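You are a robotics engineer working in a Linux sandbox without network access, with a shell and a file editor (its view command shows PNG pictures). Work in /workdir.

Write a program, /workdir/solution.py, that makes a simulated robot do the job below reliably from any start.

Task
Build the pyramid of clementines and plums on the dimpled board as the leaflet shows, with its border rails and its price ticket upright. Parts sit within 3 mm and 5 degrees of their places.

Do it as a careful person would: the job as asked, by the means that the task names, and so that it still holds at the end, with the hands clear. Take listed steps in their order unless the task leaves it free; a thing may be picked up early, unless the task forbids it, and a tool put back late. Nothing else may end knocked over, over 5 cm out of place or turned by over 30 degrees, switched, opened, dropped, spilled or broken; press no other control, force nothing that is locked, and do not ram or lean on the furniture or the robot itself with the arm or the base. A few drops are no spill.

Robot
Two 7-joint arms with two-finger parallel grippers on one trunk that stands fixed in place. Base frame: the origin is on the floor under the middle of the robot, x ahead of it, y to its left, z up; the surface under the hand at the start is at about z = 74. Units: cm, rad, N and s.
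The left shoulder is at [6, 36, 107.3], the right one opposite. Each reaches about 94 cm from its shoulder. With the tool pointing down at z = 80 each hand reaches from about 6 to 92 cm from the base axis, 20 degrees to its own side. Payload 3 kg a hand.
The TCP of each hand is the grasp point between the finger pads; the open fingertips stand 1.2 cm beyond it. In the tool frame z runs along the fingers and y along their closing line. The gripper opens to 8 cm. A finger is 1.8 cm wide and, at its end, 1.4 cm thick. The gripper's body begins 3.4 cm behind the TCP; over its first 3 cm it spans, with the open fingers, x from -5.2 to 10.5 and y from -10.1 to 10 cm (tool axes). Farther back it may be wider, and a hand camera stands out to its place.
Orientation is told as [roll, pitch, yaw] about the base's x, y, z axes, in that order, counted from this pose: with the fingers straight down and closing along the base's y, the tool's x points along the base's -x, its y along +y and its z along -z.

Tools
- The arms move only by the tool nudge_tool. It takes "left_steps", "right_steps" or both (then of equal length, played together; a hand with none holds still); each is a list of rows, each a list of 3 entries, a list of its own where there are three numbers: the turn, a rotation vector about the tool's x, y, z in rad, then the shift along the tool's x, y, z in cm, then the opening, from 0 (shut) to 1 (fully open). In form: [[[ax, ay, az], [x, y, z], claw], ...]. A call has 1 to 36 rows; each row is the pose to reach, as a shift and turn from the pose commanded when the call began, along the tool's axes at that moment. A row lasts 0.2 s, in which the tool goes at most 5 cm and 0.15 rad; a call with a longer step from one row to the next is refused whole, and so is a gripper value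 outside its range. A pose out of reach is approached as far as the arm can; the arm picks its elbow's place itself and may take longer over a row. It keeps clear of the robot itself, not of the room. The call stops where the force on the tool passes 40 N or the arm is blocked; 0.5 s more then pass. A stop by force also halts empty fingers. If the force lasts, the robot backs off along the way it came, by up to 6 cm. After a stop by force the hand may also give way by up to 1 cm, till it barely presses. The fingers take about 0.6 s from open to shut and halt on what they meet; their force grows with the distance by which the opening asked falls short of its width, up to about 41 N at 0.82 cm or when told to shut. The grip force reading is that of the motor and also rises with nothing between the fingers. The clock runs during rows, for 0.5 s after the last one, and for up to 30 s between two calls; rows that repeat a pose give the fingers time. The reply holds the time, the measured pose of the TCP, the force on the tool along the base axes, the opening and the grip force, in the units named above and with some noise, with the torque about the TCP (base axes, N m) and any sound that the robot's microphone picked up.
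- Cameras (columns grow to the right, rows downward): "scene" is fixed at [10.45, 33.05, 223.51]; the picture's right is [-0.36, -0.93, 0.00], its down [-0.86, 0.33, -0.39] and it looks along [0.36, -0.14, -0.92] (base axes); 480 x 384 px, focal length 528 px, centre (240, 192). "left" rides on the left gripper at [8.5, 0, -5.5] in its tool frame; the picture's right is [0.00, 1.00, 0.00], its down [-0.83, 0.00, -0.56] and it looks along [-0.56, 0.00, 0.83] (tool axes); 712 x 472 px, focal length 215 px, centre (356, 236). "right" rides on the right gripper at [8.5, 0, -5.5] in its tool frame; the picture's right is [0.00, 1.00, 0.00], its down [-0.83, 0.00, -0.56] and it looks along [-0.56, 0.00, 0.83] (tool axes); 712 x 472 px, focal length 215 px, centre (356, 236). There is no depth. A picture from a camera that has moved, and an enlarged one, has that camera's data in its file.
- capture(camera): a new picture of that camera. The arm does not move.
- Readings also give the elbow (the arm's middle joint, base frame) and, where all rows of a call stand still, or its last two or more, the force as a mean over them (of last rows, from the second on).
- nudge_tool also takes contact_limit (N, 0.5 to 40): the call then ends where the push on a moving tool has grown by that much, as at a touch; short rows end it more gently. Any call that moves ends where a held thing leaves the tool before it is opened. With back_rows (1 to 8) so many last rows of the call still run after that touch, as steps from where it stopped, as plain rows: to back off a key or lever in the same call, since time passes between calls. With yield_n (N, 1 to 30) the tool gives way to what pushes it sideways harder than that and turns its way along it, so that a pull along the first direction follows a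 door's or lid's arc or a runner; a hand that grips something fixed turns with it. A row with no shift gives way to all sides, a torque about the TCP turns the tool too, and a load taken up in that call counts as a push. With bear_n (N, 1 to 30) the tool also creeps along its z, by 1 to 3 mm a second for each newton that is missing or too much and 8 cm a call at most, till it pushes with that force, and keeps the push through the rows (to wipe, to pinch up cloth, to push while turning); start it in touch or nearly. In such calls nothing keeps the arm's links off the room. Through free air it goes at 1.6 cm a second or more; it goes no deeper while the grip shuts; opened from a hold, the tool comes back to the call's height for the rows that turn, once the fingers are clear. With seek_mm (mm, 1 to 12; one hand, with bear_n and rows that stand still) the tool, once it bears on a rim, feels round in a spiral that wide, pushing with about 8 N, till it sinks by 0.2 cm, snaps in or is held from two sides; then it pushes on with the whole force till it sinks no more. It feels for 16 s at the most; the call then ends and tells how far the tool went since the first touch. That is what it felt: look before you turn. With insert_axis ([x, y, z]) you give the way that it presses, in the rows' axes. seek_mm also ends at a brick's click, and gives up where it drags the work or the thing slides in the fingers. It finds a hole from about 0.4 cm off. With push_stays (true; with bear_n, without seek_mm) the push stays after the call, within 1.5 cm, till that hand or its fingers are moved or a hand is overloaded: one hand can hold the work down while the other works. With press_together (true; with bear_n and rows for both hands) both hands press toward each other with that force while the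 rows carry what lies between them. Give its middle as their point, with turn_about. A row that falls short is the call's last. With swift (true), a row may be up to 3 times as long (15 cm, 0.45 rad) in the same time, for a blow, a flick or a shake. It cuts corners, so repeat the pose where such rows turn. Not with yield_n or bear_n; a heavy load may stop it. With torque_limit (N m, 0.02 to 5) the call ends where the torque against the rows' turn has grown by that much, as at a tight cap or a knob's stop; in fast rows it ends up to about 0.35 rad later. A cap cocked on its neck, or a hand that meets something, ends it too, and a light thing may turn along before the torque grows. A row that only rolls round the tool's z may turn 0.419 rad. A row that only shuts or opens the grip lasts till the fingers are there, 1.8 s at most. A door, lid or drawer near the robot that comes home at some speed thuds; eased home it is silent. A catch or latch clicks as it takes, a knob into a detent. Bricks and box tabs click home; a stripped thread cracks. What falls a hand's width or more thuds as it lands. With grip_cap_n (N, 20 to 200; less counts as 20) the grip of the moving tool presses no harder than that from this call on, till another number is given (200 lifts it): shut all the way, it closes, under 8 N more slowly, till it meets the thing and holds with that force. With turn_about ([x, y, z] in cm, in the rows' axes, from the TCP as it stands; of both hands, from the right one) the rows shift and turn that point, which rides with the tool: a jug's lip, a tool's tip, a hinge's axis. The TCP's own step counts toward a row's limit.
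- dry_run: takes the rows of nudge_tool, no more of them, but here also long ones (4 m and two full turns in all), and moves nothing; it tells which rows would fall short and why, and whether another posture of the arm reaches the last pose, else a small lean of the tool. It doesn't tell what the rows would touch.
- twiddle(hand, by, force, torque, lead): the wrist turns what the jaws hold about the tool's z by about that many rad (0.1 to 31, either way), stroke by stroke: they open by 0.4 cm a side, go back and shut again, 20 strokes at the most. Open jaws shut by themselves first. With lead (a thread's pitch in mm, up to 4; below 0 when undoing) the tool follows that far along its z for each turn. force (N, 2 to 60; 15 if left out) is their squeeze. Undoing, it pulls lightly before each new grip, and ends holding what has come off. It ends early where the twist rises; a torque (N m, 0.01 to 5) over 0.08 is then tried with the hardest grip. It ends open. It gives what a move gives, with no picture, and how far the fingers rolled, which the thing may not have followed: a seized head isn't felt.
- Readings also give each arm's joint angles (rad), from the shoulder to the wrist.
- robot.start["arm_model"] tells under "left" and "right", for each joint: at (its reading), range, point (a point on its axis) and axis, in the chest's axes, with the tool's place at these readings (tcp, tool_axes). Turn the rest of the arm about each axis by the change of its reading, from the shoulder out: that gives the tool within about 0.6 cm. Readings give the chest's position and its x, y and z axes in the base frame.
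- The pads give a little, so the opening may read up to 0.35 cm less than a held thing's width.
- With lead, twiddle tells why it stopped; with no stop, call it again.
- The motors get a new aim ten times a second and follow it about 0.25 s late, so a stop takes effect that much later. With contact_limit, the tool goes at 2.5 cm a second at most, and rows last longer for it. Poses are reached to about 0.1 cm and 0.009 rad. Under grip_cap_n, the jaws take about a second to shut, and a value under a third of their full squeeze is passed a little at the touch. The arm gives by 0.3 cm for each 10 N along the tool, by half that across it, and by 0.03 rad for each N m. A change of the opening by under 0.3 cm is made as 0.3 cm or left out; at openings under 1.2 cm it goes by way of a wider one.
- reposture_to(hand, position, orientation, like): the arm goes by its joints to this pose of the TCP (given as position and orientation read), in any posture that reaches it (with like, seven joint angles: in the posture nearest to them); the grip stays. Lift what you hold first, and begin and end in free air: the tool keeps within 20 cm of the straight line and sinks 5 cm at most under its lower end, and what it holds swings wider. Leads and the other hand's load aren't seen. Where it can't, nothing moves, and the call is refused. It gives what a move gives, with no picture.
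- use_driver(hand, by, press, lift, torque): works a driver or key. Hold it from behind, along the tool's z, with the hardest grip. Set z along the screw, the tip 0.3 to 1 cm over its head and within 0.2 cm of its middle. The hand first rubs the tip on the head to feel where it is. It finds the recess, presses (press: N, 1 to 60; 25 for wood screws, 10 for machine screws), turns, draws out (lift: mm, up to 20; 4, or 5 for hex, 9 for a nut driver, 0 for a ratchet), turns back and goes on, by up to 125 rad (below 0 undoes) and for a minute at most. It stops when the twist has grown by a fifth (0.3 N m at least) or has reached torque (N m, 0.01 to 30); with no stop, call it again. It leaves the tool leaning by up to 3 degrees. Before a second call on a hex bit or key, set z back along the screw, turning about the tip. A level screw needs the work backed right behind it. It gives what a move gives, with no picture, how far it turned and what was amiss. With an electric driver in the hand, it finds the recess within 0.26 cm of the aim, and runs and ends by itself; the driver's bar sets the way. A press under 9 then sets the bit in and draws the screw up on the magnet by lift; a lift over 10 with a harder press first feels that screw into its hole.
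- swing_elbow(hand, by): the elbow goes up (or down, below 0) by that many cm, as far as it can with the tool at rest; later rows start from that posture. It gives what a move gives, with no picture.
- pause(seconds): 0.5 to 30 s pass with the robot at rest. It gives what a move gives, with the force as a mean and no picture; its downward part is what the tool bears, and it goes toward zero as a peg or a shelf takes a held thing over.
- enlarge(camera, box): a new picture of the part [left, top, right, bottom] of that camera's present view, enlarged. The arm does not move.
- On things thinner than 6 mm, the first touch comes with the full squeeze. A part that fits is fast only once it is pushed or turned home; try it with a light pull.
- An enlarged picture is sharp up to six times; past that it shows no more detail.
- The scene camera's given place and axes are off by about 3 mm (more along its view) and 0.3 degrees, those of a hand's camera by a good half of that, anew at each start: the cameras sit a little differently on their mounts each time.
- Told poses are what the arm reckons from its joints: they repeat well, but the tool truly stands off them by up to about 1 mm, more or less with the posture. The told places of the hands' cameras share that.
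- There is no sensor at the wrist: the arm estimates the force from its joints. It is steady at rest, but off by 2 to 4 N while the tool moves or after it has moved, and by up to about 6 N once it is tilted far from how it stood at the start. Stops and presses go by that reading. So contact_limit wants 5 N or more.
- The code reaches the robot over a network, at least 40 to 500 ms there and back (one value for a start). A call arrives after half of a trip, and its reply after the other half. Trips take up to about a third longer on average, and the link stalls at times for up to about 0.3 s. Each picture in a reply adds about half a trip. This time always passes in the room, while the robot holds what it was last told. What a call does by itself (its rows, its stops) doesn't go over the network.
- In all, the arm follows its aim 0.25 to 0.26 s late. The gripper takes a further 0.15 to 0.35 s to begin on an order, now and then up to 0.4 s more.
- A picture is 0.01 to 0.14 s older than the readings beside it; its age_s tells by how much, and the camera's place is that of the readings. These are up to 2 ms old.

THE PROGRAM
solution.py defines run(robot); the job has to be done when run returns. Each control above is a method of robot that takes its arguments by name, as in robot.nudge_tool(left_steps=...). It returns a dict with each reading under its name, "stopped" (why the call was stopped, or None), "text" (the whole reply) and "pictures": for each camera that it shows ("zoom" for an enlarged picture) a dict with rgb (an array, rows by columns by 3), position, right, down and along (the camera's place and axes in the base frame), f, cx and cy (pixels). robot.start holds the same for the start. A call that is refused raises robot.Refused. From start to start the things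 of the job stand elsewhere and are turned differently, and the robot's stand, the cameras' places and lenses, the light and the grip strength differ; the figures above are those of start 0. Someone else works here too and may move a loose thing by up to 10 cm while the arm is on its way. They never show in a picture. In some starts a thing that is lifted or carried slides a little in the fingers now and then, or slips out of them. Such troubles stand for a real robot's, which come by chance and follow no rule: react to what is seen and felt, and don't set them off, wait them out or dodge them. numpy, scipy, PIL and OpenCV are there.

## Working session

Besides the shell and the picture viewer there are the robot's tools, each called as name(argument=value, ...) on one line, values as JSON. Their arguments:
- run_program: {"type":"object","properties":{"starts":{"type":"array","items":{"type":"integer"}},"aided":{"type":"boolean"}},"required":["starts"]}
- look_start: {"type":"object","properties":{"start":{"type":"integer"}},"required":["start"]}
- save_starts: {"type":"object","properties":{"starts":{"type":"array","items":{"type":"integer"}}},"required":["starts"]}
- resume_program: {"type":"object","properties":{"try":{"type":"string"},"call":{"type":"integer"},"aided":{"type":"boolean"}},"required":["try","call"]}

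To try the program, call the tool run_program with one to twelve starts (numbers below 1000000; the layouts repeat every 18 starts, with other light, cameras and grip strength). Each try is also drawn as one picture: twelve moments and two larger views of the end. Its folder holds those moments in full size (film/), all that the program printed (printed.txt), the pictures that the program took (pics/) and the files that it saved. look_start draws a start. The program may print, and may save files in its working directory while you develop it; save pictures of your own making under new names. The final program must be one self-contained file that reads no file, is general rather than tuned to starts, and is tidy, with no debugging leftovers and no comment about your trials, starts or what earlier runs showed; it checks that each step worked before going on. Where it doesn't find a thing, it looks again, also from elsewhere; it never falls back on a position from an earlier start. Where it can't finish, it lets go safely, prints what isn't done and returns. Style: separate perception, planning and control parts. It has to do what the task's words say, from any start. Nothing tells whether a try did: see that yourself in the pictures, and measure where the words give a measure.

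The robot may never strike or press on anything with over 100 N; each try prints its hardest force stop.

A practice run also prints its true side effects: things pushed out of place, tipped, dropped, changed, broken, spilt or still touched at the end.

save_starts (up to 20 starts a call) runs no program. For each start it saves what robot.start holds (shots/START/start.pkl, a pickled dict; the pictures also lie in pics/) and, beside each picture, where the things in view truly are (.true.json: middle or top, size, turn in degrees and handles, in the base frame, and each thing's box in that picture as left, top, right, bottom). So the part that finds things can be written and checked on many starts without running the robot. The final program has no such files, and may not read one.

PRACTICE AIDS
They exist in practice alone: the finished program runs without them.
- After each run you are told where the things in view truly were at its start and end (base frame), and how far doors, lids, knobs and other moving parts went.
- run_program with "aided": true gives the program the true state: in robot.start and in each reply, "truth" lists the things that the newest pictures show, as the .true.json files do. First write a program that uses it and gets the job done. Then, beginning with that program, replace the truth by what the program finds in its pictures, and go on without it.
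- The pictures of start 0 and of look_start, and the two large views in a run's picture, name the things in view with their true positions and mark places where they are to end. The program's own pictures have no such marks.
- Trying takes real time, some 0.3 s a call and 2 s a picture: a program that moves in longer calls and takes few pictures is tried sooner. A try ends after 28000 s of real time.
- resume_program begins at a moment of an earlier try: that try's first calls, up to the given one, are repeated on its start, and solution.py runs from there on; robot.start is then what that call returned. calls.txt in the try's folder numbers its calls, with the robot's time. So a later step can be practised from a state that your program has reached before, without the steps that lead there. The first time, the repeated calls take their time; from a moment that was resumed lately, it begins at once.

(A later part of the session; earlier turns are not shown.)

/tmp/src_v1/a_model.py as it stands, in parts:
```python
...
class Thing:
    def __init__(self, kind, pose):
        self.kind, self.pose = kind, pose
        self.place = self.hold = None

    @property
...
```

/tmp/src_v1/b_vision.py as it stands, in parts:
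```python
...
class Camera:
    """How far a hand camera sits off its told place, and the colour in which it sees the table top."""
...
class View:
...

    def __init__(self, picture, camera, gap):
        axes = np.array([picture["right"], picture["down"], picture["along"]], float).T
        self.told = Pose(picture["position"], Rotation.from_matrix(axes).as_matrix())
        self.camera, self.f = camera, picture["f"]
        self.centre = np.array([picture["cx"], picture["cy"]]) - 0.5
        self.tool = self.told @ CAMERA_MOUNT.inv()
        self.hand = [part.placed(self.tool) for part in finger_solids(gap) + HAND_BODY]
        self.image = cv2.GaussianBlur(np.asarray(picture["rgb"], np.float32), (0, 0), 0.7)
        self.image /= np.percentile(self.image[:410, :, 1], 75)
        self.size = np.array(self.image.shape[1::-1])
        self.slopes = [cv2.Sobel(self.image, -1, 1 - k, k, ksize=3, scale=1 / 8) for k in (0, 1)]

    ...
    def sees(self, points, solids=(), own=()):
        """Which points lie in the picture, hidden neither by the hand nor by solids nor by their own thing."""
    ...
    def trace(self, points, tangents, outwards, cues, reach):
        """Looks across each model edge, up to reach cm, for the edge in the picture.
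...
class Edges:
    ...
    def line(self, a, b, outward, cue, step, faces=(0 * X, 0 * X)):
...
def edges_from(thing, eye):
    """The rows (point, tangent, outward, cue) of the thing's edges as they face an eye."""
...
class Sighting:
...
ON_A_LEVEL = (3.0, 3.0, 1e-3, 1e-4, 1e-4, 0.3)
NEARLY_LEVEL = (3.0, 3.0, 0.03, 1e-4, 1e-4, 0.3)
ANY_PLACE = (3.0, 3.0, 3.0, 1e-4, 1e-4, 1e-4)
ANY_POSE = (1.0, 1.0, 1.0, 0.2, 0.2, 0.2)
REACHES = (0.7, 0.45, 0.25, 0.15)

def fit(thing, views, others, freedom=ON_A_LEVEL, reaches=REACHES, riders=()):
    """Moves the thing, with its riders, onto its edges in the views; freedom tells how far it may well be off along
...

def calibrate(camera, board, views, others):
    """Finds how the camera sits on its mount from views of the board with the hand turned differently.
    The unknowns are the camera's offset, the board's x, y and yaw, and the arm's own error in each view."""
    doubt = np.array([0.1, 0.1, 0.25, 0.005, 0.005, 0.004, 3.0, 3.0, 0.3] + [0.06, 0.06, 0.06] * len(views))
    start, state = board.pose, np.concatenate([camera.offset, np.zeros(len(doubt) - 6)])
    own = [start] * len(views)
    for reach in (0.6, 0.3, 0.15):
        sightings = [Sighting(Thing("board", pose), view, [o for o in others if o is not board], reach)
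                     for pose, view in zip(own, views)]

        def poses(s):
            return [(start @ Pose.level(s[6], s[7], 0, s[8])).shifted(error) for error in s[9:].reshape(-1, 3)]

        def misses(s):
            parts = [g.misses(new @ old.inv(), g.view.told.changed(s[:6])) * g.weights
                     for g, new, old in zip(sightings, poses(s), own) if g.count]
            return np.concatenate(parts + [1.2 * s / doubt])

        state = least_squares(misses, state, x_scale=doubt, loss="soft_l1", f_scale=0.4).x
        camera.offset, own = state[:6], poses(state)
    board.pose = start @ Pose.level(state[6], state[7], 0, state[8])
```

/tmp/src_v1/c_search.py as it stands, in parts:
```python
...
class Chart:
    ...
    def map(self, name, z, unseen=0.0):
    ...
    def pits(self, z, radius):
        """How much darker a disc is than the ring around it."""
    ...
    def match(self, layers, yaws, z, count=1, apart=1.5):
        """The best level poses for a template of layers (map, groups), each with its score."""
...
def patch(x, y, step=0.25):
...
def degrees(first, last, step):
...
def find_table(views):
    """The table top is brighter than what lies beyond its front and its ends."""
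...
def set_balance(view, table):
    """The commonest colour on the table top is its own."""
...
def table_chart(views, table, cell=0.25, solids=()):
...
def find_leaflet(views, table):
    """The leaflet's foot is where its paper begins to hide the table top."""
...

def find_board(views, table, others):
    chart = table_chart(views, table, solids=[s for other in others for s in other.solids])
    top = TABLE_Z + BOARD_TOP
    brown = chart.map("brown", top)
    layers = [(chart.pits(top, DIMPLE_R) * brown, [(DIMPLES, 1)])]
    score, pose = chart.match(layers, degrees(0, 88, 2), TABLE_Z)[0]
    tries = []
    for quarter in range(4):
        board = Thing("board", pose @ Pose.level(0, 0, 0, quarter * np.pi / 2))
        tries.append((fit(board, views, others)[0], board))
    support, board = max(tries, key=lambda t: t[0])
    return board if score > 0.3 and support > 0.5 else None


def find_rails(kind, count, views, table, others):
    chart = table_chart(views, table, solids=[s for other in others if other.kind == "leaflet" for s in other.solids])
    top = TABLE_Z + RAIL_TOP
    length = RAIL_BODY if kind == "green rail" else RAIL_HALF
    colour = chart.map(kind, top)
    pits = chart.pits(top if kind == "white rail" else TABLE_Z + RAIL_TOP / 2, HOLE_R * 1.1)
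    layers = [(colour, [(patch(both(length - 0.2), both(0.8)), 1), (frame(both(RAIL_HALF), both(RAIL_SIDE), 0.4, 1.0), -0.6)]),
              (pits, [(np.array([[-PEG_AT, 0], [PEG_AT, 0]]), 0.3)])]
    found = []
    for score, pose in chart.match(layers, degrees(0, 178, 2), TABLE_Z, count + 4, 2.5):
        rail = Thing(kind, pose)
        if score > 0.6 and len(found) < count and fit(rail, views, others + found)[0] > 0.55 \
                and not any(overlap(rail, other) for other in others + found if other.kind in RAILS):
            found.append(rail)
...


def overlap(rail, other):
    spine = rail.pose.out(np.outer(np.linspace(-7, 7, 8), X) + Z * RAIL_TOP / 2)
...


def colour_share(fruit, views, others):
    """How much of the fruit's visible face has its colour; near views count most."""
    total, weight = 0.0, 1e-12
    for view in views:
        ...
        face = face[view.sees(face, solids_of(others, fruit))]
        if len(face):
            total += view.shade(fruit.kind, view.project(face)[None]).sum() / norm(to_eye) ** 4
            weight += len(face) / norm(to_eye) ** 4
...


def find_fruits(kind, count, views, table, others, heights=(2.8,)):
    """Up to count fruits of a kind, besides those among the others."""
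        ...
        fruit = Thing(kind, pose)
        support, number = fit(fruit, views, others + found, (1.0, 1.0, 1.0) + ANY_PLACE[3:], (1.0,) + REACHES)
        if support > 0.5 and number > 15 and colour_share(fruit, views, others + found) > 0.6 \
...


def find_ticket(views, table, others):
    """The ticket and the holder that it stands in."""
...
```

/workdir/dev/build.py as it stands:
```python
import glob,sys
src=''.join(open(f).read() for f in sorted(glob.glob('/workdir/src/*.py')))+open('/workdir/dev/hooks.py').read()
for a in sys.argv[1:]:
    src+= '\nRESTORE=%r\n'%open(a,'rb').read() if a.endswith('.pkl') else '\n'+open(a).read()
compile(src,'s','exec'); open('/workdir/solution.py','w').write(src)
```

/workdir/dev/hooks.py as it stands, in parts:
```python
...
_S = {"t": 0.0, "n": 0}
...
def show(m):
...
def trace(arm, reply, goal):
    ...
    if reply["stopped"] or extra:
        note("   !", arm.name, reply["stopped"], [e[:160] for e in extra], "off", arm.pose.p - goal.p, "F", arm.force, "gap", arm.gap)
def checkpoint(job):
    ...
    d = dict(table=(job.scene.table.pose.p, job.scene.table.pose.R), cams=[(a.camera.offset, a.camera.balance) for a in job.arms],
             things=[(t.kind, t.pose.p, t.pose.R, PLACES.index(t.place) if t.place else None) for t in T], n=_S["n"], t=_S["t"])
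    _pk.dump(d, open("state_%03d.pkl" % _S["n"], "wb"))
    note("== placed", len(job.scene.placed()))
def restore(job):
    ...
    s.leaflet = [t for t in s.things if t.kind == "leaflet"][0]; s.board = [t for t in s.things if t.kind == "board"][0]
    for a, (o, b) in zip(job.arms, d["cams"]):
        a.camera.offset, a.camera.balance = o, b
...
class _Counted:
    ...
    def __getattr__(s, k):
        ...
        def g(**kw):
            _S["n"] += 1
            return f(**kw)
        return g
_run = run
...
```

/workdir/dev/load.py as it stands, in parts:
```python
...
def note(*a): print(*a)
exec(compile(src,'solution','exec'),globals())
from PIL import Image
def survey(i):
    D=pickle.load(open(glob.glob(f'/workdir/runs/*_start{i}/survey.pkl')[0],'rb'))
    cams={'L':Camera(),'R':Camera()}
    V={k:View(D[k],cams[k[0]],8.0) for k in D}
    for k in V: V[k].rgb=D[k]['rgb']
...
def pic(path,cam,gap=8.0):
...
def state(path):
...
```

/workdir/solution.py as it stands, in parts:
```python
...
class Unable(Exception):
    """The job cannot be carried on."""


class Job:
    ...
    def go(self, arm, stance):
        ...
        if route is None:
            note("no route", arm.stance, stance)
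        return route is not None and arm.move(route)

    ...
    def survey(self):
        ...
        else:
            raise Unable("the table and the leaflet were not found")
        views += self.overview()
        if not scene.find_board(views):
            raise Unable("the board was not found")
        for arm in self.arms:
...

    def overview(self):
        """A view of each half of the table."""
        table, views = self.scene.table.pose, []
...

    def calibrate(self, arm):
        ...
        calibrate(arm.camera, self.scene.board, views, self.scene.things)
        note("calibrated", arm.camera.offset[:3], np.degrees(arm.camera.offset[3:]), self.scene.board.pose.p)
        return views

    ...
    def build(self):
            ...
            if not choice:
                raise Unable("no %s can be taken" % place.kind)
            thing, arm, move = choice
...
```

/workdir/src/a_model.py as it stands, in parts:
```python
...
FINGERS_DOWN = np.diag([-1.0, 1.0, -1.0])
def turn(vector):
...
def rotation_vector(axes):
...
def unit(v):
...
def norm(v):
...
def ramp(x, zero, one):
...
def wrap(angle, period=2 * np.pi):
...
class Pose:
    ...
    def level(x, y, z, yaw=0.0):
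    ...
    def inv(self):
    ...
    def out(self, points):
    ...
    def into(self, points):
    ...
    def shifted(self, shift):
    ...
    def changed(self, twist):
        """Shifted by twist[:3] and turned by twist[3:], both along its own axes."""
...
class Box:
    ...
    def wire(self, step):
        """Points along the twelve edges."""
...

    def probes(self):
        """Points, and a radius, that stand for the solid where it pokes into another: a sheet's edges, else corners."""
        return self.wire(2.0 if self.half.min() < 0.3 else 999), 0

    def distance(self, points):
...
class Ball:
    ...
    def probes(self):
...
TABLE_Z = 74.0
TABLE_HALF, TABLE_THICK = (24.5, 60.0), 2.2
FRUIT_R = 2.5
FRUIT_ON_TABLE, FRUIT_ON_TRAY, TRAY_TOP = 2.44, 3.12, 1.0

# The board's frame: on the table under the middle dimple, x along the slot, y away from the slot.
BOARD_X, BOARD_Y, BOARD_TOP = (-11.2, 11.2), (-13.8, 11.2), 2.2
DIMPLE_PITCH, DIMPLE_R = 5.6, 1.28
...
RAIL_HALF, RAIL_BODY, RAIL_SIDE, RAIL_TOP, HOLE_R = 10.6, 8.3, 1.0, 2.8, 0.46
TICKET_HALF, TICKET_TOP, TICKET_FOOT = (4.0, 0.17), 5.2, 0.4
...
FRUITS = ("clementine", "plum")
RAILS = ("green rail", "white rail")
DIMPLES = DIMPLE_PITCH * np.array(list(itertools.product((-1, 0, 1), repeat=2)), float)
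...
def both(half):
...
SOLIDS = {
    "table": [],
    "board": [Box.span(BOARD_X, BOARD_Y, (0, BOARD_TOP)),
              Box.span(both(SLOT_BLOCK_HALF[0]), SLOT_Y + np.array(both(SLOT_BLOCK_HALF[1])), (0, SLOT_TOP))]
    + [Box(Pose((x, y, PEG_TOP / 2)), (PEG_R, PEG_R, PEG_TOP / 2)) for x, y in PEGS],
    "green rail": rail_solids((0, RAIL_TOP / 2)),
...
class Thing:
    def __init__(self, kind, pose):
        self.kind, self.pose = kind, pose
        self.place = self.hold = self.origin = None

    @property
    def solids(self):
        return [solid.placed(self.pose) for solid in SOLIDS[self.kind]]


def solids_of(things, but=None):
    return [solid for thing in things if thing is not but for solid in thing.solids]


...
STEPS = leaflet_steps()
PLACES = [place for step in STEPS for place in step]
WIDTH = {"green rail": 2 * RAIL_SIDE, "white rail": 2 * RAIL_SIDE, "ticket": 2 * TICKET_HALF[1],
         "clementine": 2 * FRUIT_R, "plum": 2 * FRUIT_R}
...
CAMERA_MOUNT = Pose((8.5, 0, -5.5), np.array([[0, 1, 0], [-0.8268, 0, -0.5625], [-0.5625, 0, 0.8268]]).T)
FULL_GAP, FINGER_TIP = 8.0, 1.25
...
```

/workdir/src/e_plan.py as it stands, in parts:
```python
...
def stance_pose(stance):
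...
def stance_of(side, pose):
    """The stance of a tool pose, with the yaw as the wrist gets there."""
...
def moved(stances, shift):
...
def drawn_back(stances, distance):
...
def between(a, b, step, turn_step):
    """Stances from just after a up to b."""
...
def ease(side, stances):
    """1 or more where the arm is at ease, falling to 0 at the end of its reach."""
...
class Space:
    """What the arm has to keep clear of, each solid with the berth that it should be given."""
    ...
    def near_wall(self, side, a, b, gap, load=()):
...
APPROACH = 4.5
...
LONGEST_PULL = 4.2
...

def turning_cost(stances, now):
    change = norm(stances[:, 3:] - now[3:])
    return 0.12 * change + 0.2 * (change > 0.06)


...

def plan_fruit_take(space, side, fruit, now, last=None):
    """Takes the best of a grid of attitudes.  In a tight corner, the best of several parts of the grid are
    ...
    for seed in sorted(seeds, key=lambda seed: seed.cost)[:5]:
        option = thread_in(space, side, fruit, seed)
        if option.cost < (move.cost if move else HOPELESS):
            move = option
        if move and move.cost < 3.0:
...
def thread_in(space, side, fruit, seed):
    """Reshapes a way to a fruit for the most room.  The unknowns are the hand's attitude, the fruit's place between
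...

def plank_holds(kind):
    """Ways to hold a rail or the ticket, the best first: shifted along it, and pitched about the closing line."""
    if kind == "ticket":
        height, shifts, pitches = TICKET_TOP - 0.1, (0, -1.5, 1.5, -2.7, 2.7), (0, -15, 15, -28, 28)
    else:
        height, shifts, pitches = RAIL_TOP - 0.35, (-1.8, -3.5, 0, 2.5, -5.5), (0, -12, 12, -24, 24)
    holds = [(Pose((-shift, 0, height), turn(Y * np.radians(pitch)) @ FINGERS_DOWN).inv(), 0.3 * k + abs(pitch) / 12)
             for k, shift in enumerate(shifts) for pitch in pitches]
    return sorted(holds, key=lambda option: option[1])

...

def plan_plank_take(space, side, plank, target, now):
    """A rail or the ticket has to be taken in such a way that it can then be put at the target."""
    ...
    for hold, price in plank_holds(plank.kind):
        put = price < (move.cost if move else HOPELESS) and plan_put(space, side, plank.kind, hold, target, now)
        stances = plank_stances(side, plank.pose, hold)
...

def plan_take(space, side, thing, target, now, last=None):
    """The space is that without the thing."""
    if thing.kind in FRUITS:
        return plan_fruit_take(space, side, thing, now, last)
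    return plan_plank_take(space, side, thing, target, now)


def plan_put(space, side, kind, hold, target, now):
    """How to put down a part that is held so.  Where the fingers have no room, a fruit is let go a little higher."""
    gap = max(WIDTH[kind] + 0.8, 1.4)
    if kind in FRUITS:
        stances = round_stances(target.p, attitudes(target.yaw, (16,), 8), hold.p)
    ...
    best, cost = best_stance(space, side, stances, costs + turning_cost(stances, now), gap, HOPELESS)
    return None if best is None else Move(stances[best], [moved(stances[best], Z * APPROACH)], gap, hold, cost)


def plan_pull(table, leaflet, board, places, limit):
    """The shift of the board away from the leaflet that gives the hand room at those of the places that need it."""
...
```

```bash
cd /workdir && python3 - <<'EOF'
p='src/a_model.py'; s=open(p).read()
s=s.replace('''    def probes(self):
        """Points, and a radius, that stand for the solid where it pokes into another: a sheet's edges, else corners."""
        return self.wire(2.0 if self.half.min() < 0.3 else 999), 0
''','''    def probes(self, step=999):
        """Points, and a radius, that stand for the solid where it pokes into another.  A sheet does so with its edges."""
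        return self.wire(min(step, 2.0) if self.half.min() < 0.3 else step), 0
''')
s=s.replace('''    def probes(self):
        return self.centre[None]''','''    def probes(self, step=None):
        return self.centre[None]''')
s=s.replace('''        self.place = self.hold = self.origin = None
''','''        self.place = self.hold = None
''')
s=s.replace('''        return [solid.placed(self.pose) for solid in SOLIDS[self.kind]]
''','''        return [solid.placed(self.pose) for solid in SOLIDS[self.kind]]

    def gap_to(self, other):
        return min(solid.distance(points).min() - radius
                   for points, radius in (own.probes(1.0) for own in self.solids) for solid in other.solids)
''')
s=s.replace('''FRUIT_ON_TABLE, FRUIT_ON_TRAY, TRAY_TOP = 2.44, 3.12, 1.0
''','')
s=s.replace('''        self.kind, self.pose = kind, pose


def leaflet_steps''','''        self.kind, self.pose = kind, pose

    def miss(self, board, pose):
        """By what distance and angle a part at a pose is off this place; either of its ends may lie either way."""
        off = (board.pose @ self.pose).inv() @ pose
        return norm(off.p), 0.0 if self.kind in FRUITS else max(off.tilt, abs(wrap(off.yaw, np.pi)))


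def leaflet_steps''')
open(p,'w').write(s)

p='src/b_vision.py'; s=open(p).read()
s=s.replace('''NEARLY_LEVEL = (3.0, 3.0, 0.03, 1e-4, 1e-4, 0.3)
ANY_PLACE = (3.0, 3.0, 3.0, 1e-4, 1e-4, 1e-4)
ANY_POSE = (1.0, 1.0, 1.0, 0.2, 0.2, 0.2)
''','''NO_TURN = (1e-4, 1e-4, 1e-4)
''')
s=s.replace('''def calibrate(camera''','''def refit(thing, views, others, freedom, nudges, reaches=REACHES, riders=()):
    """Like fit, but starts again from nudged poses as long as the edges are not found well.  Keeps the best fit."""
    members = [thing, *riders]
    start, seats = thing.pose, [thing.pose.inv() @ member.pose for member in members]
    best, pose = 0.0, start
    for nudge in [np.zeros(6), *nudges]:
        for member, seat in zip(members, seats):
            member.pose = start.changed(np.array(nudge, float)) @ seat
        support, count = fit(thing, views, others, freedom, reaches, riders)
        if count > 12 and support > best + 0.05:
            best, pose = support, thing.pose
        if best > 0.75:
            break
    for member, seat in zip(members, seats):
        member.pose = pose @ seat
    return best


def calibrate(camera''')
open(p,'w').write(s)

p='src/c_search.py'; s=open(p).read()
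a=s.index('def find_board'); b=s.index('def find_rails')
s=s[:a]+'''def find_board(views, table, others, places=()):
    """The board, by its dimples and by the rails among the places that are filled."""
    chart = table_chart(views, table, solids=solids_of(others))
    top = TABLE_Z + BOARD_TOP
    layers = [(chart.pits(top, DIMPLE_R) * chart.map("brown", top), [(DIMPLES, 1)])]
    bar = np.pad(patch(both(RAIL_BODY), both(0.7)), ((0, 0), (0, 1)))
    layers += [(chart.map(place.kind, top + RAIL_TOP), [(place.pose.out(bar)[:, :2], 0.25)])
               for place in places if place.kind in RAILS]
    score, pose = chart.match(layers, degrees(0, 358 if places else 88, 2), TABLE_Z)[0]
    tries = []
    for quarter in range(4):
        board = Thing("board", pose @ Pose.level(0, 0, 0, quarter * np.pi / 2))
        riders = [Thing(place.kind, board.pose @ place.pose) for place in places]
        tries.append((fit(board, views, others + riders + [board], riders=riders)[0], board))
    support, board = max(tries, key=lambda t: t[0])
    return board if score > 0.3 and support > 0.5 else None


'''+s[b:]
s=s.replace('''                and not any(overlap(rail, other) for other in others + found if other.kind in RAILS):''','''                and all(rail.gap_to(other) > -0.3 for other in others + found if other.kind in RAILS):''')
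a=s.index('def overlap'); b=s.index('def colour_share')
s=s[:a]+s[b:]
s=s.replace('(1.0, 1.0, 1.0) + ANY_PLACE[3:]','(1.0, 1.0, 1.0) + NO_TURN')
s=s.replace('''    """How much of the fruit's visible face has its colour; near views count most."""
    total, weight = 0.0, 1e-12''','''    """How much of the fruit's visible face has its colour; near views count most.  1 if next to none is visible."""
    total = weight = 1e-12''')
s=s.replace('''        if len(face):
            total +=''','''        if len(face) > 5:
            total +=''')
open(p,'w').write(s)

p='src/e_plan.py'; s=open(p).read()
s=s.replace('''def plank_holds(kind):
    """Ways to hold a rail or the ticket, the best first: shifted along it, and pitched about the closing line."""
    if kind == "ticket":
        height, shifts, pitches = TICKET_TOP - 0.1, (0, -1.5, 1.5, -2.7, 2.7), (0, -15, 15, -28, 28)
    else:
        height, shifts, pitches = RAIL_TOP - 0.35, (-1.8, -3.5, 0, 2.5, -5.5), (0, -12, 12, -24, 24)
    holds = [(Pose((-shift, 0, height), turn(Y * np.radians(pitch)) @ FINGERS_DOWN).inv(), 0.3 * k + abs(pitch) / 12)
             for k, shift in enumerate(shifts) for pitch in pitches]
''','''def plank_holds(kind):
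    """Ways to hold a rail or the ticket, the best first: shifted along it, higher, pitched about the closing line."""
    if kind == "ticket":
        heights, shifts, pitches = (TICKET_TOP - 0.3,), (0, -1.5, 1.5, -2.7, 2.7), (0, -15, 15, -28, 28)
    else:
        heights, shifts, pitches = (RAIL_TOP - 0.35, RAIL_TOP), (-1.8, 0, -3.5, 2.5, -5.5), (0, -12, 12, -24, 24)
    holds = [(Pose((-shift, 0, height), turn(Y * np.radians(pitch)) @ FINGERS_DOWN).inv(), 0.3 * (j + k) + abs(pitch) / 12)
             for j, height in enumerate(heights) for k, shift in enumerate(shifts) for pitch in pitches]
''')
s=s.replace('''def turning_cost(stances, now):
    change = norm(stances[:, 3:] - now[3:])
    return 0.12 * change + 0.2 * (change > 0.06)
''','''def preference(now, failed=()):
    """The cost of stances: for turning away from the present one, and for being like those that failed."""
    def cost(stances):
        change = norm(stances[:, 3:] - now[3:])
        likeness = sum(ramp(norm((stances - stance) * [0.1, 0.1, 0.1, 1, 2, 2]), 0.7, 0.2) for stance in failed)
        return 0.12 * change + 0.2 * (change > 0.06) + 1.5 * likeness
    return cost
''')
s=s.replace('turning_cost(stances, now)','bias(stances)')
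for f in ('plan_fruit_take(space, side, fruit, ','plan_plank_take(space, side, plank, target, ','plan_take(space, side, thing, target, ','plan_put(space, side, kind, hold, target, ','plan_fruit_take(space, side, thing, ','plan_plank_take(space, side, thing, target, ','plan_put(space, side, plank.kind, hold, target, '):
    s=s.replace(f+'now',f+'bias')
s=s.replace('''        option = thread_in(space, side, fruit, seed)
''','''        option = thread_in(space, side, fruit, seed)
        option.cost += bias(option.stance[None])[0]
''')
s=s.replace('''    gap = max(WIDTH[kind] + 0.8, 1.4)
''','''    gap, hover = max(WIDTH[kind] + 0.7, 1.4), 2.2 if kind == "ticket" else APPROACH
''')
s=s.replace('''[moved(stances[best], Z * APPROACH)], gap, hold, cost)


def plan_pull''','''[moved(stances[best], Z * hover)], gap, hold, cost)


def plan_pull''')
open(p,'w').write(s)
EOF
cat > src/d_scene.py <<'EOF'


# ======================================================================================================
# Perception: keeping track of the things
# ======================================================================================================

PARTS = {kind: sum(place.kind == kind for place in PLACES) for kind in WIDTH}
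SIDEWAYS = [(x, y, 0, 0, 0, 0) for x, y in ((1.2, 0), (-1.2, 0), (0, 1.2), (0, -1.2))]
SLIDES = sorted(((x, 0, z, 0, pitch, 0) for x in (0, 1.1, -1.1, 2.2, -2.2) for z in (0, -0.7)
                 for pitch in (0, 0.12, -0.12, 0.26, -0.26)), key=lambda slide: norm(np.array(slide) * [1, 1, 1, 9, 9, 9]))[1:]


def in_sight(thing, view, others):
    """The share of the thing's edges that a view shows."""
    points = thing.pose.out(edges_from(thing, view.pose.p)[:, 0])
    return view.sees(points, solids_of(others, thing)).mean()


class Scene:
    def __init__(self):
        self.table = self.leaflet = self.board = self.last_seen = None
        self.things = []

    def loose(self, kind=None):
        return [thing for thing in self.things if thing.kind in ([kind] if kind else PARTS)
                and not thing.place and not thing.hold]

    def placed(self):
        return [thing for thing in self.things if thing.place]

    def empty(self, places):
        return [place for place in places if not any(thing.place is place for thing in self.things)]

    def missing(self, kind=None):
        kinds = [kind] if kind else PARTS
        return sum(PARTS[k] for k in kinds) - sum(thing.kind in kinds for thing in self.things)

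    def on_board(self, thing):
        return self.board.solids[0].distance(thing.pose.p * [1, 1, 0] + Z * TABLE_Z) < 0.5

    def space(self, but=None):
        return Space(self.table, [thing for thing in self.things if thing is not but and not thing.hold])

    def forget(self, thing):
        note("lost", thing.kind, thing.pose.p)
        self.things.remove(thing)
        self.last_seen = thing.pose.p

    def seat(self, thing, place):
        thing.pose, thing.hold, thing.place = self.board.pose @ place.pose, None, place

    def move_board(self, pose):
        self.board.pose = pose
        for thing in self.placed():
            self.seat(thing, thing.place)

    def find_setting(self, views):
        """The table and the leaflet."""
        self.table = find_table(views)
        if self.table:
            for view in views[-2:]:
                set_balance(view, self.table)
            self.leaflet = find_leaflet(views, self.table)
        self.things = [self.leaflet] if self.leaflet else []
        return bool(self.leaflet)

    def refine_setting(self, views):
        fit(self.table, views, self.things, reaches=(1.0, 0.5, 0.3))
        self.leaflet.pose = Pose(self.leaflet.pose.p, self.table.pose.R)
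        fit(self.leaflet, views, self.things, ON_A_LEVEL[:3] + NO_TURN, (1.0, 0.6, 0.3))

    def find_board(self, views):
        found = find_board(views, self.table, [self.leaflet], [thing.place for thing in self.placed()])
        if found and self.board:
            self.move_board(found.pose)
        elif found:
            self.board = found
            self.things.append(found)
        return bool(found)

    def discover(self, views):
        """Searches the views for the parts that are not accounted for.  One that lies in its place counts as placed."""
        heights = (2.8, 4.8, 7.2) if self.placed() else (2.8,)
        known = len(self.things)
        for kind in FRUITS:
            if self.missing(kind):
                self.things += find_fruits(kind, self.missing(kind), views, self.table, self.things, heights)
        for kind in RAILS:
            if self.missing(kind):
                self.things += find_rails(kind, self.missing(kind), views, self.table, self.things)
        note("found", [(t.kind, t.pose.p.round(1).tolist()) for t in self.things[known:]][:3])
        if self.missing("ticket"):
            self.things = [thing for thing in self.things if thing.kind != "holder"]
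            self.things += find_ticket(views, self.table, self.things) or []
        for place in self.empty(PLACES):
            for thing in self.loose(place.kind):
                if place.miss(self.board, thing.pose)[0] < 1.2 and self.sits(place, views, thing):
                    self.seat(thing, place)

    def track_board(self, view):
        before = self.board.pose
        support = refit(self.board, [view], self.things, (1, 1, 0.03, 1e-4, 1e-4, 0.1), SIDEWAYS, riders=self.placed())
        change = before.inv() @ self.board.pose
        if support < 0.85 or norm(change.p) > 0.3: note("  board", support, change.p, np.degrees(change.yaw))
        self.move_board(Pose.level(*self.board.pose.p, self.board.pose.yaw) if support > 0.55 else before)
        return support > 0.55

    def track_held(self, thing, view):
        """Finds how the part really lies between the fingers."""
        thing.pose = view.tool @ thing.hold
        if thing.kind in FRUITS:
            support = refit(thing, [view], self.things, (0.3, 0.1, 0.3) + NO_TURN, [], (0.9, 0.5, 0.3, 0.15))
        else:
            support = refit(thing, [view], self.things, (0.5, 0.1, 0.3, 0.003, 0.08, 0.01), SLIDES, (0.8, 0.5, 0.3, 0.15, 0.1))
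        change = (view.tool @ thing.hold).inv() @ thing.pose
        if thing.kind not in FRUITS or support < 0.6 or norm(change.p) > 0.3: note("  held", support, change.p, np.degrees(rotation_vector(change.R)))
        if support > 0.45:
            thing.hold = view.tool.inv() @ thing.pose
        thing.pose = view.tool @ thing.hold
        return support > 0.45

    def track_loose(self, view, wanted=None, enough=0.7):
        """Brings the loose parts near the camera up to date, and looks for those that are no longer where they were.
        The wanted one has to show enough of its edges."""
        count = len(self.things)
        for thing in self.loose():
            if thing is wanted or norm(thing.pose.p - view.pose.p) < 28 and in_sight(thing, view, self.things) > 0.7:
                before, fruit = thing.pose, thing.kind in FRUITS
                support = refit(thing, [view], self.things, (1, 1, 0.3) + NO_TURN if fruit else ON_A_LEVEL,
                                SIDEWAYS if thing is wanted else [], (0.9,) + REACHES)
                coloured = not fruit or colour_share(thing, [view], self.things) > 0.6
                if thing is wanted and (support < 0.85 or norm(thing.pose.p - before.p) > 0.5 or not fruit) or support < 0.3 or not coloured: note("  loose", thing.kind, support, coloured, thing.pose.p - before.p)
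                if support < (enough if thing is wanted else 0.2 if fruit else 0.4) or not coloured:
                    self.forget(thing)
                elif support < 0.7 and thing is not wanted:
                    thing.pose = before
        if len(self.things) < count:
            self.discover([view])

    def sits(self, place, views, but):
        """Whether the views show the right part at a place."""
        thing, fruit = Thing(place.kind, self.board.pose @ place.pose), place.kind in FRUITS
        others = [other for other in self.things if other is not but]
        support = fit(thing, views, others, (0.5, 0.5, 0.3) + NO_TURN if fruit else (0.3, 0.3, 0.3, 0.01, 0.03, 0.03))[0]
        distance, angle = place.miss(self.board, thing.pose)
        share = colour_share(thing, views, others) if fruit else 1
        if not fruit or support < 0.7 or share < 0.7 or distance > 0.25: note("  sits", place.kind, support, share, distance, np.degrees(angle))
        return support > 0.35 and share > 0.6 and distance < (0.6 if fruit else 0.3) and angle < np.radians(4)

    def inspect(self, views):
        """Forgets the placed parts that the views do not show in their places."""
        for thing in self.placed():
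            covered = max(in_sight(thing, view, self.things) for view in views) < 0.6
            if thing.kind in FRUITS and colour_share(thing, views, self.things) < 0.4 \
                    or not covered and not self.sits(thing.place, views, thing):
                self.forget(thing)
EOF
cat > src/f_control.py <<'EOF'


# ======================================================================================================
# Control: moving one arm
# ======================================================================================================

ROW_TIME, ROWS_PER_CALL = 0.2, 30
TRAVEL_SPEED, CREEP_SPEED = 9.0, 2.4
TOUCH_FORCE, GENTLE_GRIP, FIRM_GRIP = 8.0, 20, 200


class Arm:
    def __init__(self, robot, side):
        self.robot, self.side, self.name = robot, side, "left" if side > 0 else "right"
        self.camera, self.opening, self.load = Camera(), 1.0, None
        self.read(robot.start)

    def read(self, reply):
        axes = Rotation.from_euler("xyz", reply[self.name + "_orientation"]).as_matrix() @ FINGERS_DOWN
        self.pose, self.gap = Pose(reply[self.name + "_position"], axes), reply[self.name + "_finger_gap"]

    @property
    def stance(self):
        return stance_of(self.side, self.pose)

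    def near(self, stance, distance=0.5, angle=0.05):
        off = self.stance - stance
        return norm(off[:3]) < distance and norm(off[3:]) < angle

    def send(self, poses, **options):
        """Plays rows to these poses and tells whether they ran to their end."""
        steps = [self.pose.inv() @ pose for pose in poses]
        rows = [[rotation_vector(step.R).tolist(), step.p.tolist(), self.opening] for step in steps]
        reply = self.robot.nudge_tool(**{self.name + "_steps": rows}, **options)
        self.read(reply)
        trace(self, reply, poses[-1])
        if reply["stopped"]:
            self.wait(1.5)
        return not reply["stopped"]

    def wait(self, seconds):
        self.read(self.robot.pause(seconds=seconds))

    def move(self, stances, **options):
        """Goes through the stances in straight lines, slowing down at each, and tells whether it got there."""
        rows, here = [], self.stance
        for stance in stances:
            count = len(between(here, stance, TRAVEL_SPEED * ROW_TIME, 0.085)) + 1
            shares = np.arange(1, count + 1) / count
            rows += list(here + np.outer(shares ** 2 * (3 - 2 * shares), stance - here))
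            here = stance
        for part in np.array_split(np.array(rows), -(-len(rows) // ROWS_PER_CALL)):
            if not self.send([stance_pose(row) for row in part], **options) or not self.near(part[-1], 1.5, 0.1):
                return False
        return True

    def creep(self, stance, limit=TOUCH_FORCE):
        """Goes slowly to a stance close by, and stops at a touch.  Returns by how much it fell short."""
        rows = between(self.stance, stance, CREEP_SPEED * ROW_TIME, 0.03)
        for part in np.array_split(rows, -(-len(rows) // ROWS_PER_CALL)):
            if not self.send([stance_pose(row) for row in part], contact_limit=limit):
                break
        return norm(self.pose.p - stance[:3])

    def open(self, gap):
        self.opening = min(gap / FULL_GAP, 1.0)
        if abs(self.gap - gap) > 0.15:
            self.send([self.pose])

    def shut(self, kind):
        self.opening = 0.0
        self.send([self.pose] * 2, grip_cap_n=GENTLE_GRIP if kind in FRUITS else FIRM_GRIP)

    def holds(self, kind):
        """The pads give a little, and a fruit that is not quite in their middle leaves a smaller gap."""
        return self.opening == 0 and (0.75 if kind in FRUITS else 0.4) * WIDTH[kind] < self.gap < WIDTH[kind] + 0.35

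    def look(self):
        reply = self.robot.capture(camera=self.name)
        self.read(reply)
        return View(reply["pictures"][self.name], self.camera, self.pose, self.gap)
EOF
cat > src/g_task.py <<'EOF'


# ======================================================================================================
# The task
# ======================================================================================================

MOST_SETBACKS, MOST_ROUNDS = 8, 70


class Unable(Exception):
    """The job cannot be carried on."""


class Job:
    def __init__(self, robot):
        self.arms = [Arm(robot, side) for side in (1, -1)]
        self.scene = Scene()
        self.failed, self.vacated = [], []
        self.setbacks, self.pulled, self.given_up_on = 0, 0.0, 0

    # ---- getting about -------------------------------------------------------------------------------

    def go(self, arm, stance):
        """Goes to a stance by a free route, feeling its way where that runs close to the wall."""
        space = self.scene.space()
        load = [solid.placed(arm.load.hold) for solid in SOLIDS[arm.load.kind]] if arm.load else []
        route = space.route(arm.side, arm.stance, stance, arm.gap, load)
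        if route is None:
            note("no route", arm.stance, stance)
            return False
        for goal in route:
            start = arm.stance
            if space.near_wall(arm.side, start, goal, arm.gap, load):
                if not arm.move([goal], contact_limit=1.5 * TOUCH_FORCE):
                    return False
            elif not arm.move([goal]):
                return False
        return True

    def park(self, arm):
        rest = np.array([36.0, 42.0 * arm.side, 108.0, 0, 0, 0])
        return arm.near(rest, 3, 0.3) or self.go(arm, rest)

    def travel(self, arm, stance):
        """Goes to a stance once the other arm is out of the way."""
        return all(self.park(other) for other in self.arms if other is not arm) and self.go(arm, stance)

    def bias(self, arm):
        return preference(arm.stance, self.failed)

    # ---- looking round -------------------------------------------------------------------------------

    def view_of(self, point, height=20.0, yaw=0.0):
        """A view of a point of the table, from the nearest place above it where the hand is clear of the leaflet."""
        table, arm = self.scene.table.pose, self.arms[int(point[1] < 0)]
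        x, y, _ = table.into(point)
        x = np.clip(x - 3, -TABLE_HALF[0], table.into(self.scene.leaflet.pose.p)[0] - 8)
        stance = np.array([*table.out((x, np.clip(y, -50, 50), height)), yaw, -0.2, 0])
        while ease(arm.side, stance[None])[0] < 1 and norm(stance[:2] - [40, 30 * arm.side]) > 2:
            stance[:2] += unit([40, 30 * arm.side] - stance[:2])
        self.travel(arm, stance)
        return arm.look()

    def overview(self):
        """A view of each half of the table."""
        views = []
        for arm in self.arms:
            x, y, _ = self.scene.table.pose.out((-6, 34 * arm.side, 0))
            self.go(arm, np.array([x, y, TABLE_Z + 33, 0, -0.25, 0]))
            views.append(arm.look())
        return views

    def survey(self):
        scene, views = self.scene, []
        for x, y, z in ((38, 28, 112), (32, 36, 118), (36, 22, 122)):
            for arm in self.arms:
                arm.move([np.array([x, y * arm.side, z, 0, 0, 0.0])])
                views.append(arm.look())
            if scene.find_setting(views):
                break
        else:
            raise Unable("the table and the leaflet were not found")
        views += self.overview()
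        if not scene.find_board(views):
            self.search_board()
        near = [view for arm in self.arms for view in self.calibrate(arm)]
        scene.refine_setting(views + near)
        scene.discover(views)
        note("survey", scene.table.pose.p, scene.leaflet.pose.p, scene.board.pose.p, np.degrees(scene.board.pose.yaw), "missing", scene.missing())

    def calibrate(self, arm):
        """Looks at the board with the hand turned three ways, which tells how its camera sits."""
        views = []
        for yaw in np.radians((45, -30, -105)):
            x, y, _ = self.scene.board.pose.p
            self.travel(arm, np.array([x - 2, y + 3 * arm.side, TABLE_Z + 17, arm.side * yaw, 0, 0]))
            views.append(arm.look())
        calibrate(arm.camera, self.scene.board, views, self.scene.things)
        note("calibrated", arm.camera.offset[:3], np.degrees(arm.camera.offset[3:]), self.scene.board.pose.p)
        return views

    def search_board(self):
        around = self.scene.board.pose if self.scene.board else self.scene.table.pose
        for aside in (0, 14, -14):
            if self.scene.find_board([self.view_of(around.p + Y * aside, 24)]):
                return
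        raise Unable("the board was not found")

    def search(self):
        """Looks for the missing parts: where one was last seen, on the board, and then all over the table."""
        scene = self.scene
        points = [scene.board.pose.p] + [scene.table.pose.out((x, y, 0)) for x, y in (
            (-12, 25), (12, 30), (12, 50), (-12, 48), (-12, -25), (12, -30), (12, -50), (-12, -48), (-20, 0))]
        if scene.last_seen is not None:
            points = [scene.last_seen] + sorted(points, key=lambda point: norm(point - scene.last_seen))
        for point in points:
            view = self.view_of(point)
            if norm((point - scene.board.pose.p)[:2]) < 12 and scene.track_board(view):
                scene.inspect([view])
            scene.track_loose(view)
            scene.discover([view])
            if not scene.missing():
                break
        self.given_up_on = scene.missing()

    def inspect(self):
        """Checks from both sides that all that was placed is still there."""
        board = self.scene.board.pose.p
        views = [self.view_of(board + Y * aside - X * 4, 19) for aside in (8, -8)]
        if not all([self.scene.track_board(view) for view in views]):
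            self.search_board()
        self.scene.inspect(views)

    # ---- taking a part -------------------------------------------------------------------------------

    def choose(self, things, target):
        """The one of the things that is easiest to bring to the target, the arm for it, and the move that takes it."""
        options = []
        for thing in sorted(things, key=lambda thing: norm(thing.pose.p - target.p)):
            for arm in sorted(self.arms, key=lambda arm: -arm.side * (thing.pose.p[1] + target.p[1] / 2)):
                move = plan_take(self.scene.space(thing), arm.side, thing, target, self.bias(arm))
                if move:
                    options.append((move.cost, thing, arm, move))
                    break
            if options and options[-1][0] < 1.5:
                break
        return min(options, key=lambda option: option[0])[1:] if options else None

    def enter(self, arm, move):
        """Brings the open hand to the gate of a move."""
        if not arm.near(move.gate, 2.5, 0.4) and not self.travel(arm, move.way[0]):
            return False
        arm.open(move.gap)
        if len(move.way) > 1:
            return arm.creep(move.gate, 1.5 * TOUCH_FORCE) < 0.5
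        return arm.near(move.gate, 0.2, 0.02) or arm.move([move.gate])

    def leave(self, arm, move):
        for stance in move.way[::-1]:
            if not (arm.creep(stance, 2 * TOUCH_FORCE) < 1.0 if len(move.way) > 1 else arm.move([stance])):
                return

    def grip(self, arm, kind, move):
        """Goes from the gate down to a part and shuts the fingers on it; if that fails, opens them and goes back."""
        if arm.creep(move.stance) < 0.35:
            arm.shut(kind)
        note("  gripped", arm.gap, arm.pose.p - move.stance[:3])
        if arm.holds(kind):
            return True
        self.failed.append(move.stance)
        arm.open(move.gap)
        self.leave(arm, move)
        return False

    def take(self, arm, thing, target, move):
        """Looks at the part from close by, in case it is not quite where it was, and lifts it."""
        scene = self.scene
        for _ in range(3):
            note(" take", thing.kind, show(move))
            if not self.enter(arm, move):
                self.failed.append(move.stance)
                return False
            scene.track_loose(arm.look(), thing, max(0.7 - 0.1 * self.setbacks, 0.4))
            last, move = move, thing in scene.things and plan_take(scene.space(thing), arm.side, thing, target, self.bias(arm), move)
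            if move and arm.near(move.gate, 1.2, 0.15):
                break
            if len(last.way) > 1:
                self.leave(arm, last)
            if not move:
                return False
        else:
            return False
        if not self.enter(arm, move) or not self.grip(arm, thing.kind, move):
            return False
        if thing.kind in RAILS and not scene.on_board(thing):
            self.vacated.append(thing.pose)
        arm.load, thing.hold = thing, move.hold.shifted(-Y * move.hold.p[1])
        if thing.kind in FRUITS and norm(move.stance[4:]) > 0.1:
            arm.move([moved(arm.stance, 0.6 * Z)])
        self.leave(arm, move)
        return self.still_holds(arm)

    def still_holds(self, arm):
        if arm.load and not arm.holds(arm.load.kind):
            arm.load.pose = arm.pose @ arm.load.hold
            self.scene.forget(arm.load)
            arm.load = None
            arm.wait(2.0)
        return bool(arm.load)

    # ---- putting a part down -------------------------------------------------------------------------

    def line_up(self, arm, place):
        """Holds the part right above its place, as the camera sees both.  Returns the move that puts it there."""
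        scene, thing, seen = self.scene, arm.load, False
        for _ in range(6):
            move = plan_put(scene.space(), arm.side, thing.kind, thing.hold, scene.board.pose @ place.pose, preference(arm.stance))
            if not move or seen and arm.near(move.gate, *((1.0, 0.05) if thing.kind in FRUITS else (0.25, 0.01))):
                return move
            note(" put", place.pose.p, show(move))
            arrived = arm.move([move.gate]) if arm.near(move.gate, 1.0, 0.1) else self.travel(arm, move.gate)
            if not self.still_holds(arm):
                return None
            if arrived:
                view = arm.look()
                thing.pose = view.tool @ thing.hold
                if not scene.track_board(view) and not scene.find_board([view]):
                    return None
                seen = scene.track_held(thing, view) or thing.kind in FRUITS
        return None

    def lower(self, arm, move, place):
        """Lowers the part from the gate, and tells whether it has gone into its place."""
        thing = arm.load
        arm.move([moved(move.gate, -0.3 * Z)])
        short = arm.creep(move.stance)
        if short > 0.15: note("  lowered", arm.pose.p - move.stance[:3])
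        if not self.still_holds(arm) or short > 0.4:
            return False
        if thing.kind in FRUITS:
            return True
        view = arm.look()
        if not (self.scene.track_held(thing, view) and self.scene.track_board(view)):
            return False
        distance, angle = place.miss(self.scene.board, thing.pose)
        note("  seated", distance, np.degrees(angle))
        return distance < 0.4 and angle < np.radians(3)

    def let_go(self, arm, gap):
        arm.load.pose, arm.load.hold, arm.load = arm.pose @ arm.load.hold, None, None
        arm.open(gap)
        arm.move([drawn_back(arm.stance, APPROACH)])

    def put(self, arm, place):
        """Puts the held part in its place, and looks whether it stays there.  It may still be held if that fails."""
        scene, thing = self.scene, arm.load
        for _ in range(4):
            move = self.line_up(arm, place)
            if not move:
                return False
            if self.lower(arm, move, place):
                break
            if not arm.load:
                return False
            arm.move([moved(arm.stance, Z * (move.gate[2] - arm.pose.p[2]))])
            if not self.still_holds(arm):
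                return False
        else:
            return False
        self.let_go(arm, move.gap)
        scene.seat(thing, place)
        view = arm.look()
        scene.track_board(view)
        if not scene.sits(place, [view], thing):
            scene.forget(thing)
        return thing in scene.things

    def set_down(self, arm, poses):
        """Puts the held part down at the first of the poses that can be reached; failing that, right below the hand."""
        thing = arm.load
        for pose in poses:
            move = plan_put(self.scene.space(), arm.side, thing.kind, thing.hold, pose, preference(arm.stance))
            if move and self.travel(arm, move.gate):
                goal = move.stance
                break
            if not self.still_holds(arm):
                return
        else:
            goal = moved(arm.stance, Z * (TABLE_Z + FINGER_TIP - arm.pose.p[2]))
        arm.creep(goal)
        if self.still_holds(arm):
            self.let_go(arm, WIDTH[thing.kind] + 1.0)

    def free_spots(self, thing, *also):
        """Poses for a part at the spots that rails were taken from, where it has room for the fingers."""
        others = [other for other in self.scene.things if other is not thing] + list(also)
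        spots = [Pose(spot.p + Z * FRUIT_R * (thing.kind in FRUITS), spot.R) for spot in self.vacated[::-1]]
        return [spot for spot in spots if all(Thing(thing.kind, spot).gap_to(other) > 2.0 for other in others)]

    # ---- building ------------------------------------------------------------------------------------

    def make_room(self):
        """The hand is too wide to work close to the leaflet, so the board is drawn a little away from it by its
        nearest rail.  Tells whether anything had to be done."""
        scene = self.scene
        pull = plan_pull(scene.table, scene.leaflet, scene.board, scene.empty(PLACES), LONGEST_PULL - self.pulled)
        handles = [rail for rail in scene.placed() if rail.kind in RAILS and (rail.pose.p - scene.board.pose.p) @ unit(pull) > 7]
        if not handles:
            return False
        note("pull", pull)
        after = Thing("board", scene.board.pose.shifted(pull))
        for thing in scene.loose():
            spots = self.free_spots(thing, after)
            if spots and thing.gap_to(after) < min(0.6 if thing.kind in FRUITS else 2.2, thing.gap_to(scene.board) - 0.3):
                choice = self.choose([thing], spots[0])
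                if choice and self.take(choice[1], thing, spots[0], choice[2]):
                    self.set_down(choice[1], spots)
                return True
        self.draw_board(handles[0], pull)
        return True

    def draw_board(self, rail, pull):
        scene = self.scene
        choice = self.choose([rail], rail.pose)
        if not choice or not self.enter(*choice[1:]):
            return
        arm = choice[1]
        move = scene.track_board(arm.look()) and plan_take(scene.space(rail), arm.side, rail, rail.pose, self.bias(arm))
        if move and self.enter(arm, move) and self.grip(arm, rail.kind, move):
            start = arm.pose.p
            arm.creep(moved(arm.stance, pull), 2.5 * TOUCH_FORCE)
            self.pulled += norm(arm.pose.p - start)
            scene.move_board(scene.board.pose.shifted((arm.pose.p - start) * [1, 1, 0]))
            arm.open(move.gap)
            arm.move([moved(arm.stance, Z * APPROACH)])
            scene.track_board(arm.look())

    def next_place(self):
        """The nearest empty place of the first step that is not complete."""
        for step in STEPS:
            if self.scene.empty(step):
                return min(self.scene.empty(step), key=lambda place: self.scene.board.pose.out(place.pose.p)[0])
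        return None

    def fill(self, place):
        """Brings a part to a place.  One that has come to lie on the board is taken before any other."""
        scene, target = self.scene, self.scene.board.pose @ place.pose
        things = scene.loose(place.kind)
        choice = self.choose([thing for thing in things if scene.on_board(thing)], target) or self.choose(things, target)
        if not choice:
            raise Unable("no %s %s" % (place.kind, "can be taken" if things else "was found"))
        thing, arm, move = choice
        if not self.take(arm, thing, target, move):
            return False
        origin = thing.pose
        if self.put(arm, place):
            return True
        if arm.load:
            self.failed.append(move.stance)
            self.set_down(arm, [origin] + self.free_spots(thing))
            self.inspect()
        return False

    def build(self):
        scene = self.scene
        for _ in range(MOST_ROUNDS):
            checkpoint(self)
            place = self.next_place()
            if scene.missing() > self.given_up_on or place and not scene.loose(place.kind):
                self.search()
                place = self.next_place()
            if not place:
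                self.inspect()
                if not self.next_place():
                    return
            elif self.setbacks < 5 and self.make_room() or not self.fill(place):
                self.setbacks += 1
                if self.setbacks > MOST_SETBACKS:
                    raise Unable("the %s could not be put in its place" % place.kind)
            else:
                self.setbacks, self.failed = 0, []
        raise Unable("parts keep leaving their places")

    def finish(self):
        """Lets go of anything that is still held, and takes the hands away."""
        for arm in self.arms:
            if arm.load:
                self.set_down(arm, self.free_spots(arm.load))
            if self.scene.leaflet and self.park(arm):
                arm.open(FULL_GAP)


def run(robot):
    job = Job(robot)
    try:
        if not restore(job):
            job.survey()
        job.build()
        print("The pyramid is built.")
    except (Unable, robot.Refused) as reason:
        print("Not finished: %s.  Still to be placed: %s." % (reason, ", ".join(place.kind for place in job.scene.empty(PLACES))))
    job.finish()
EOF
python3 - <<'EOF'
p='/workdir/src/b_vision.py'; s=open(p).read()
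s=s.replace('def __init__(self, picture, camera, gap):','def __init__(self, picture, camera, tool, gap):')
s=s.replace('''        self.tool = self.told @ CAMERA_MOUNT.inv()
        self.hand = [part.placed(self.tool)''','''        self.tool, self.hand = tool, [part.placed(tool)''')
open(p,'w').write(s)
p='/workdir/dev/load.py'; s=open(p).read()
s=s.replace("from PIL import Image","""from PIL import Image
_View=View
def View(d,cam,gap):
    ax=Rotation.from_matrix(np.array([d["right"],d["down"],d["along"]],float).T).as_matrix()
    return _View(d,cam,Pose(d["position"],ax)@CAMERA_MOUNT.inv(),gap)""")
open(p,'w').write(s)
p='/workdir/dev/hooks.py'; s=open(p).read()
s=s.replace('''"F", arm.force, "gap", arm.gap)''','''"F", reply[arm.name+"_contact_force"], "gap", arm.gap)''')
s=s.replace('''n=_S["n"], t=_S["t"])''','''n=_S["n"], t=_S["t"],
             vac=[(v.p, v.R) for v in job.vacated], pulled=job.pulled, last=job.scene.last_seen)''')
s=s.replace('''    note("== placed", len(job.scene.placed()))''','''    note("== placed", len(job.scene.placed()), "setbacks", job.setbacks, "missing", job.scene.missing())''')
s=s.replace('''    for a, (o, b) in zip(job.arms, d["cams"]):''','''    job.vacated = [Pose(*v) for v in d.get("vac", [])]; job.pulled = d.get("pulled", 0); s.last_seen = d.get("last")
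    for a, (o, b) in zip(job.arms, d["cams"]):''')
s=s.replace('''            return f(**kw)
''','''            r = f(**kw)
            if k == "capture":
                n = kw["camera"]; p = r["pictures"][n]
                _pk.dump(dict(p, **{q: r.get(n + "_" + q) for q in ("position", "orientation", "finger_gap")}, campos=p["position"], rgb=None), open("cap_%03d.pkl" % _S["n"], "wb"))
            return r
''')
s+='''
    print("SUMMARY", _S["n"], "calls", round(_S["t"]), "s")
'''
open(p,'w').write(s)
EOF
grep -n "capture" runs/009_start2/calls.txt | head -3; cat runs/008_start0/solution.py | grep -n "capture" | head
```

```text
2:2 3.7 s capture
4:4 6.9 s capture
6:6 11.1 s capture
35:    c=robot.capture(camera=cam)['pictures'][cam]; save(name+'_full',c)
41:        r=robot.capture(camera=a.h); c=r['pictures'][a.h]
```

```bash
cd /workdir && python3 dev/build.py && python3 -m pyflakes solution.py 2>&1 | head; python3 - <<'EOF'
import sys; sys.path.insert(0,'dev')
from load import *
s,c=state('runs/009_start2/state_284.pkl')
for _ in range(12):
    s.board.pose=Pose(s.board.pose.p,s.board.pose.R)
s.move_board(Pose.level(*s.board.pose.p,s.board.pose.yaw))
v=pic('runs/009_start2/pics/338_right',c['right'],4.6)
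import time; t=time.time()
print(s.track_board(v), s.board.pose.p, time.time()-t)
s.inspect([v]); print(len(s.placed()))
t=time.time(); s.board.pose=s.board.pose.shifted([4,5,0]); print(s.find_board([v]), s.board.pose.p, time.time()-t)
EOF
```

```text
python3.13: No module named pyflakes
  board 0.8650197127828229 [-0.39  0.19 -0.09] 0.5388833358190007
True [52.87  8.   74.02] 0.12183809280395508
  sits clementine 0.6706621277836374 0.7742335283159609 0.12369763167577896 0.0
lost clementine [58.47  7.89 78.37]
lost clementine [58.36  2.3  78.37]
  sits clementine 0.680629407788297 0.6368381190263402 0.06025192768433381 0.0
11
False [56.87 13.   74.02] 3.6125521659851074
```

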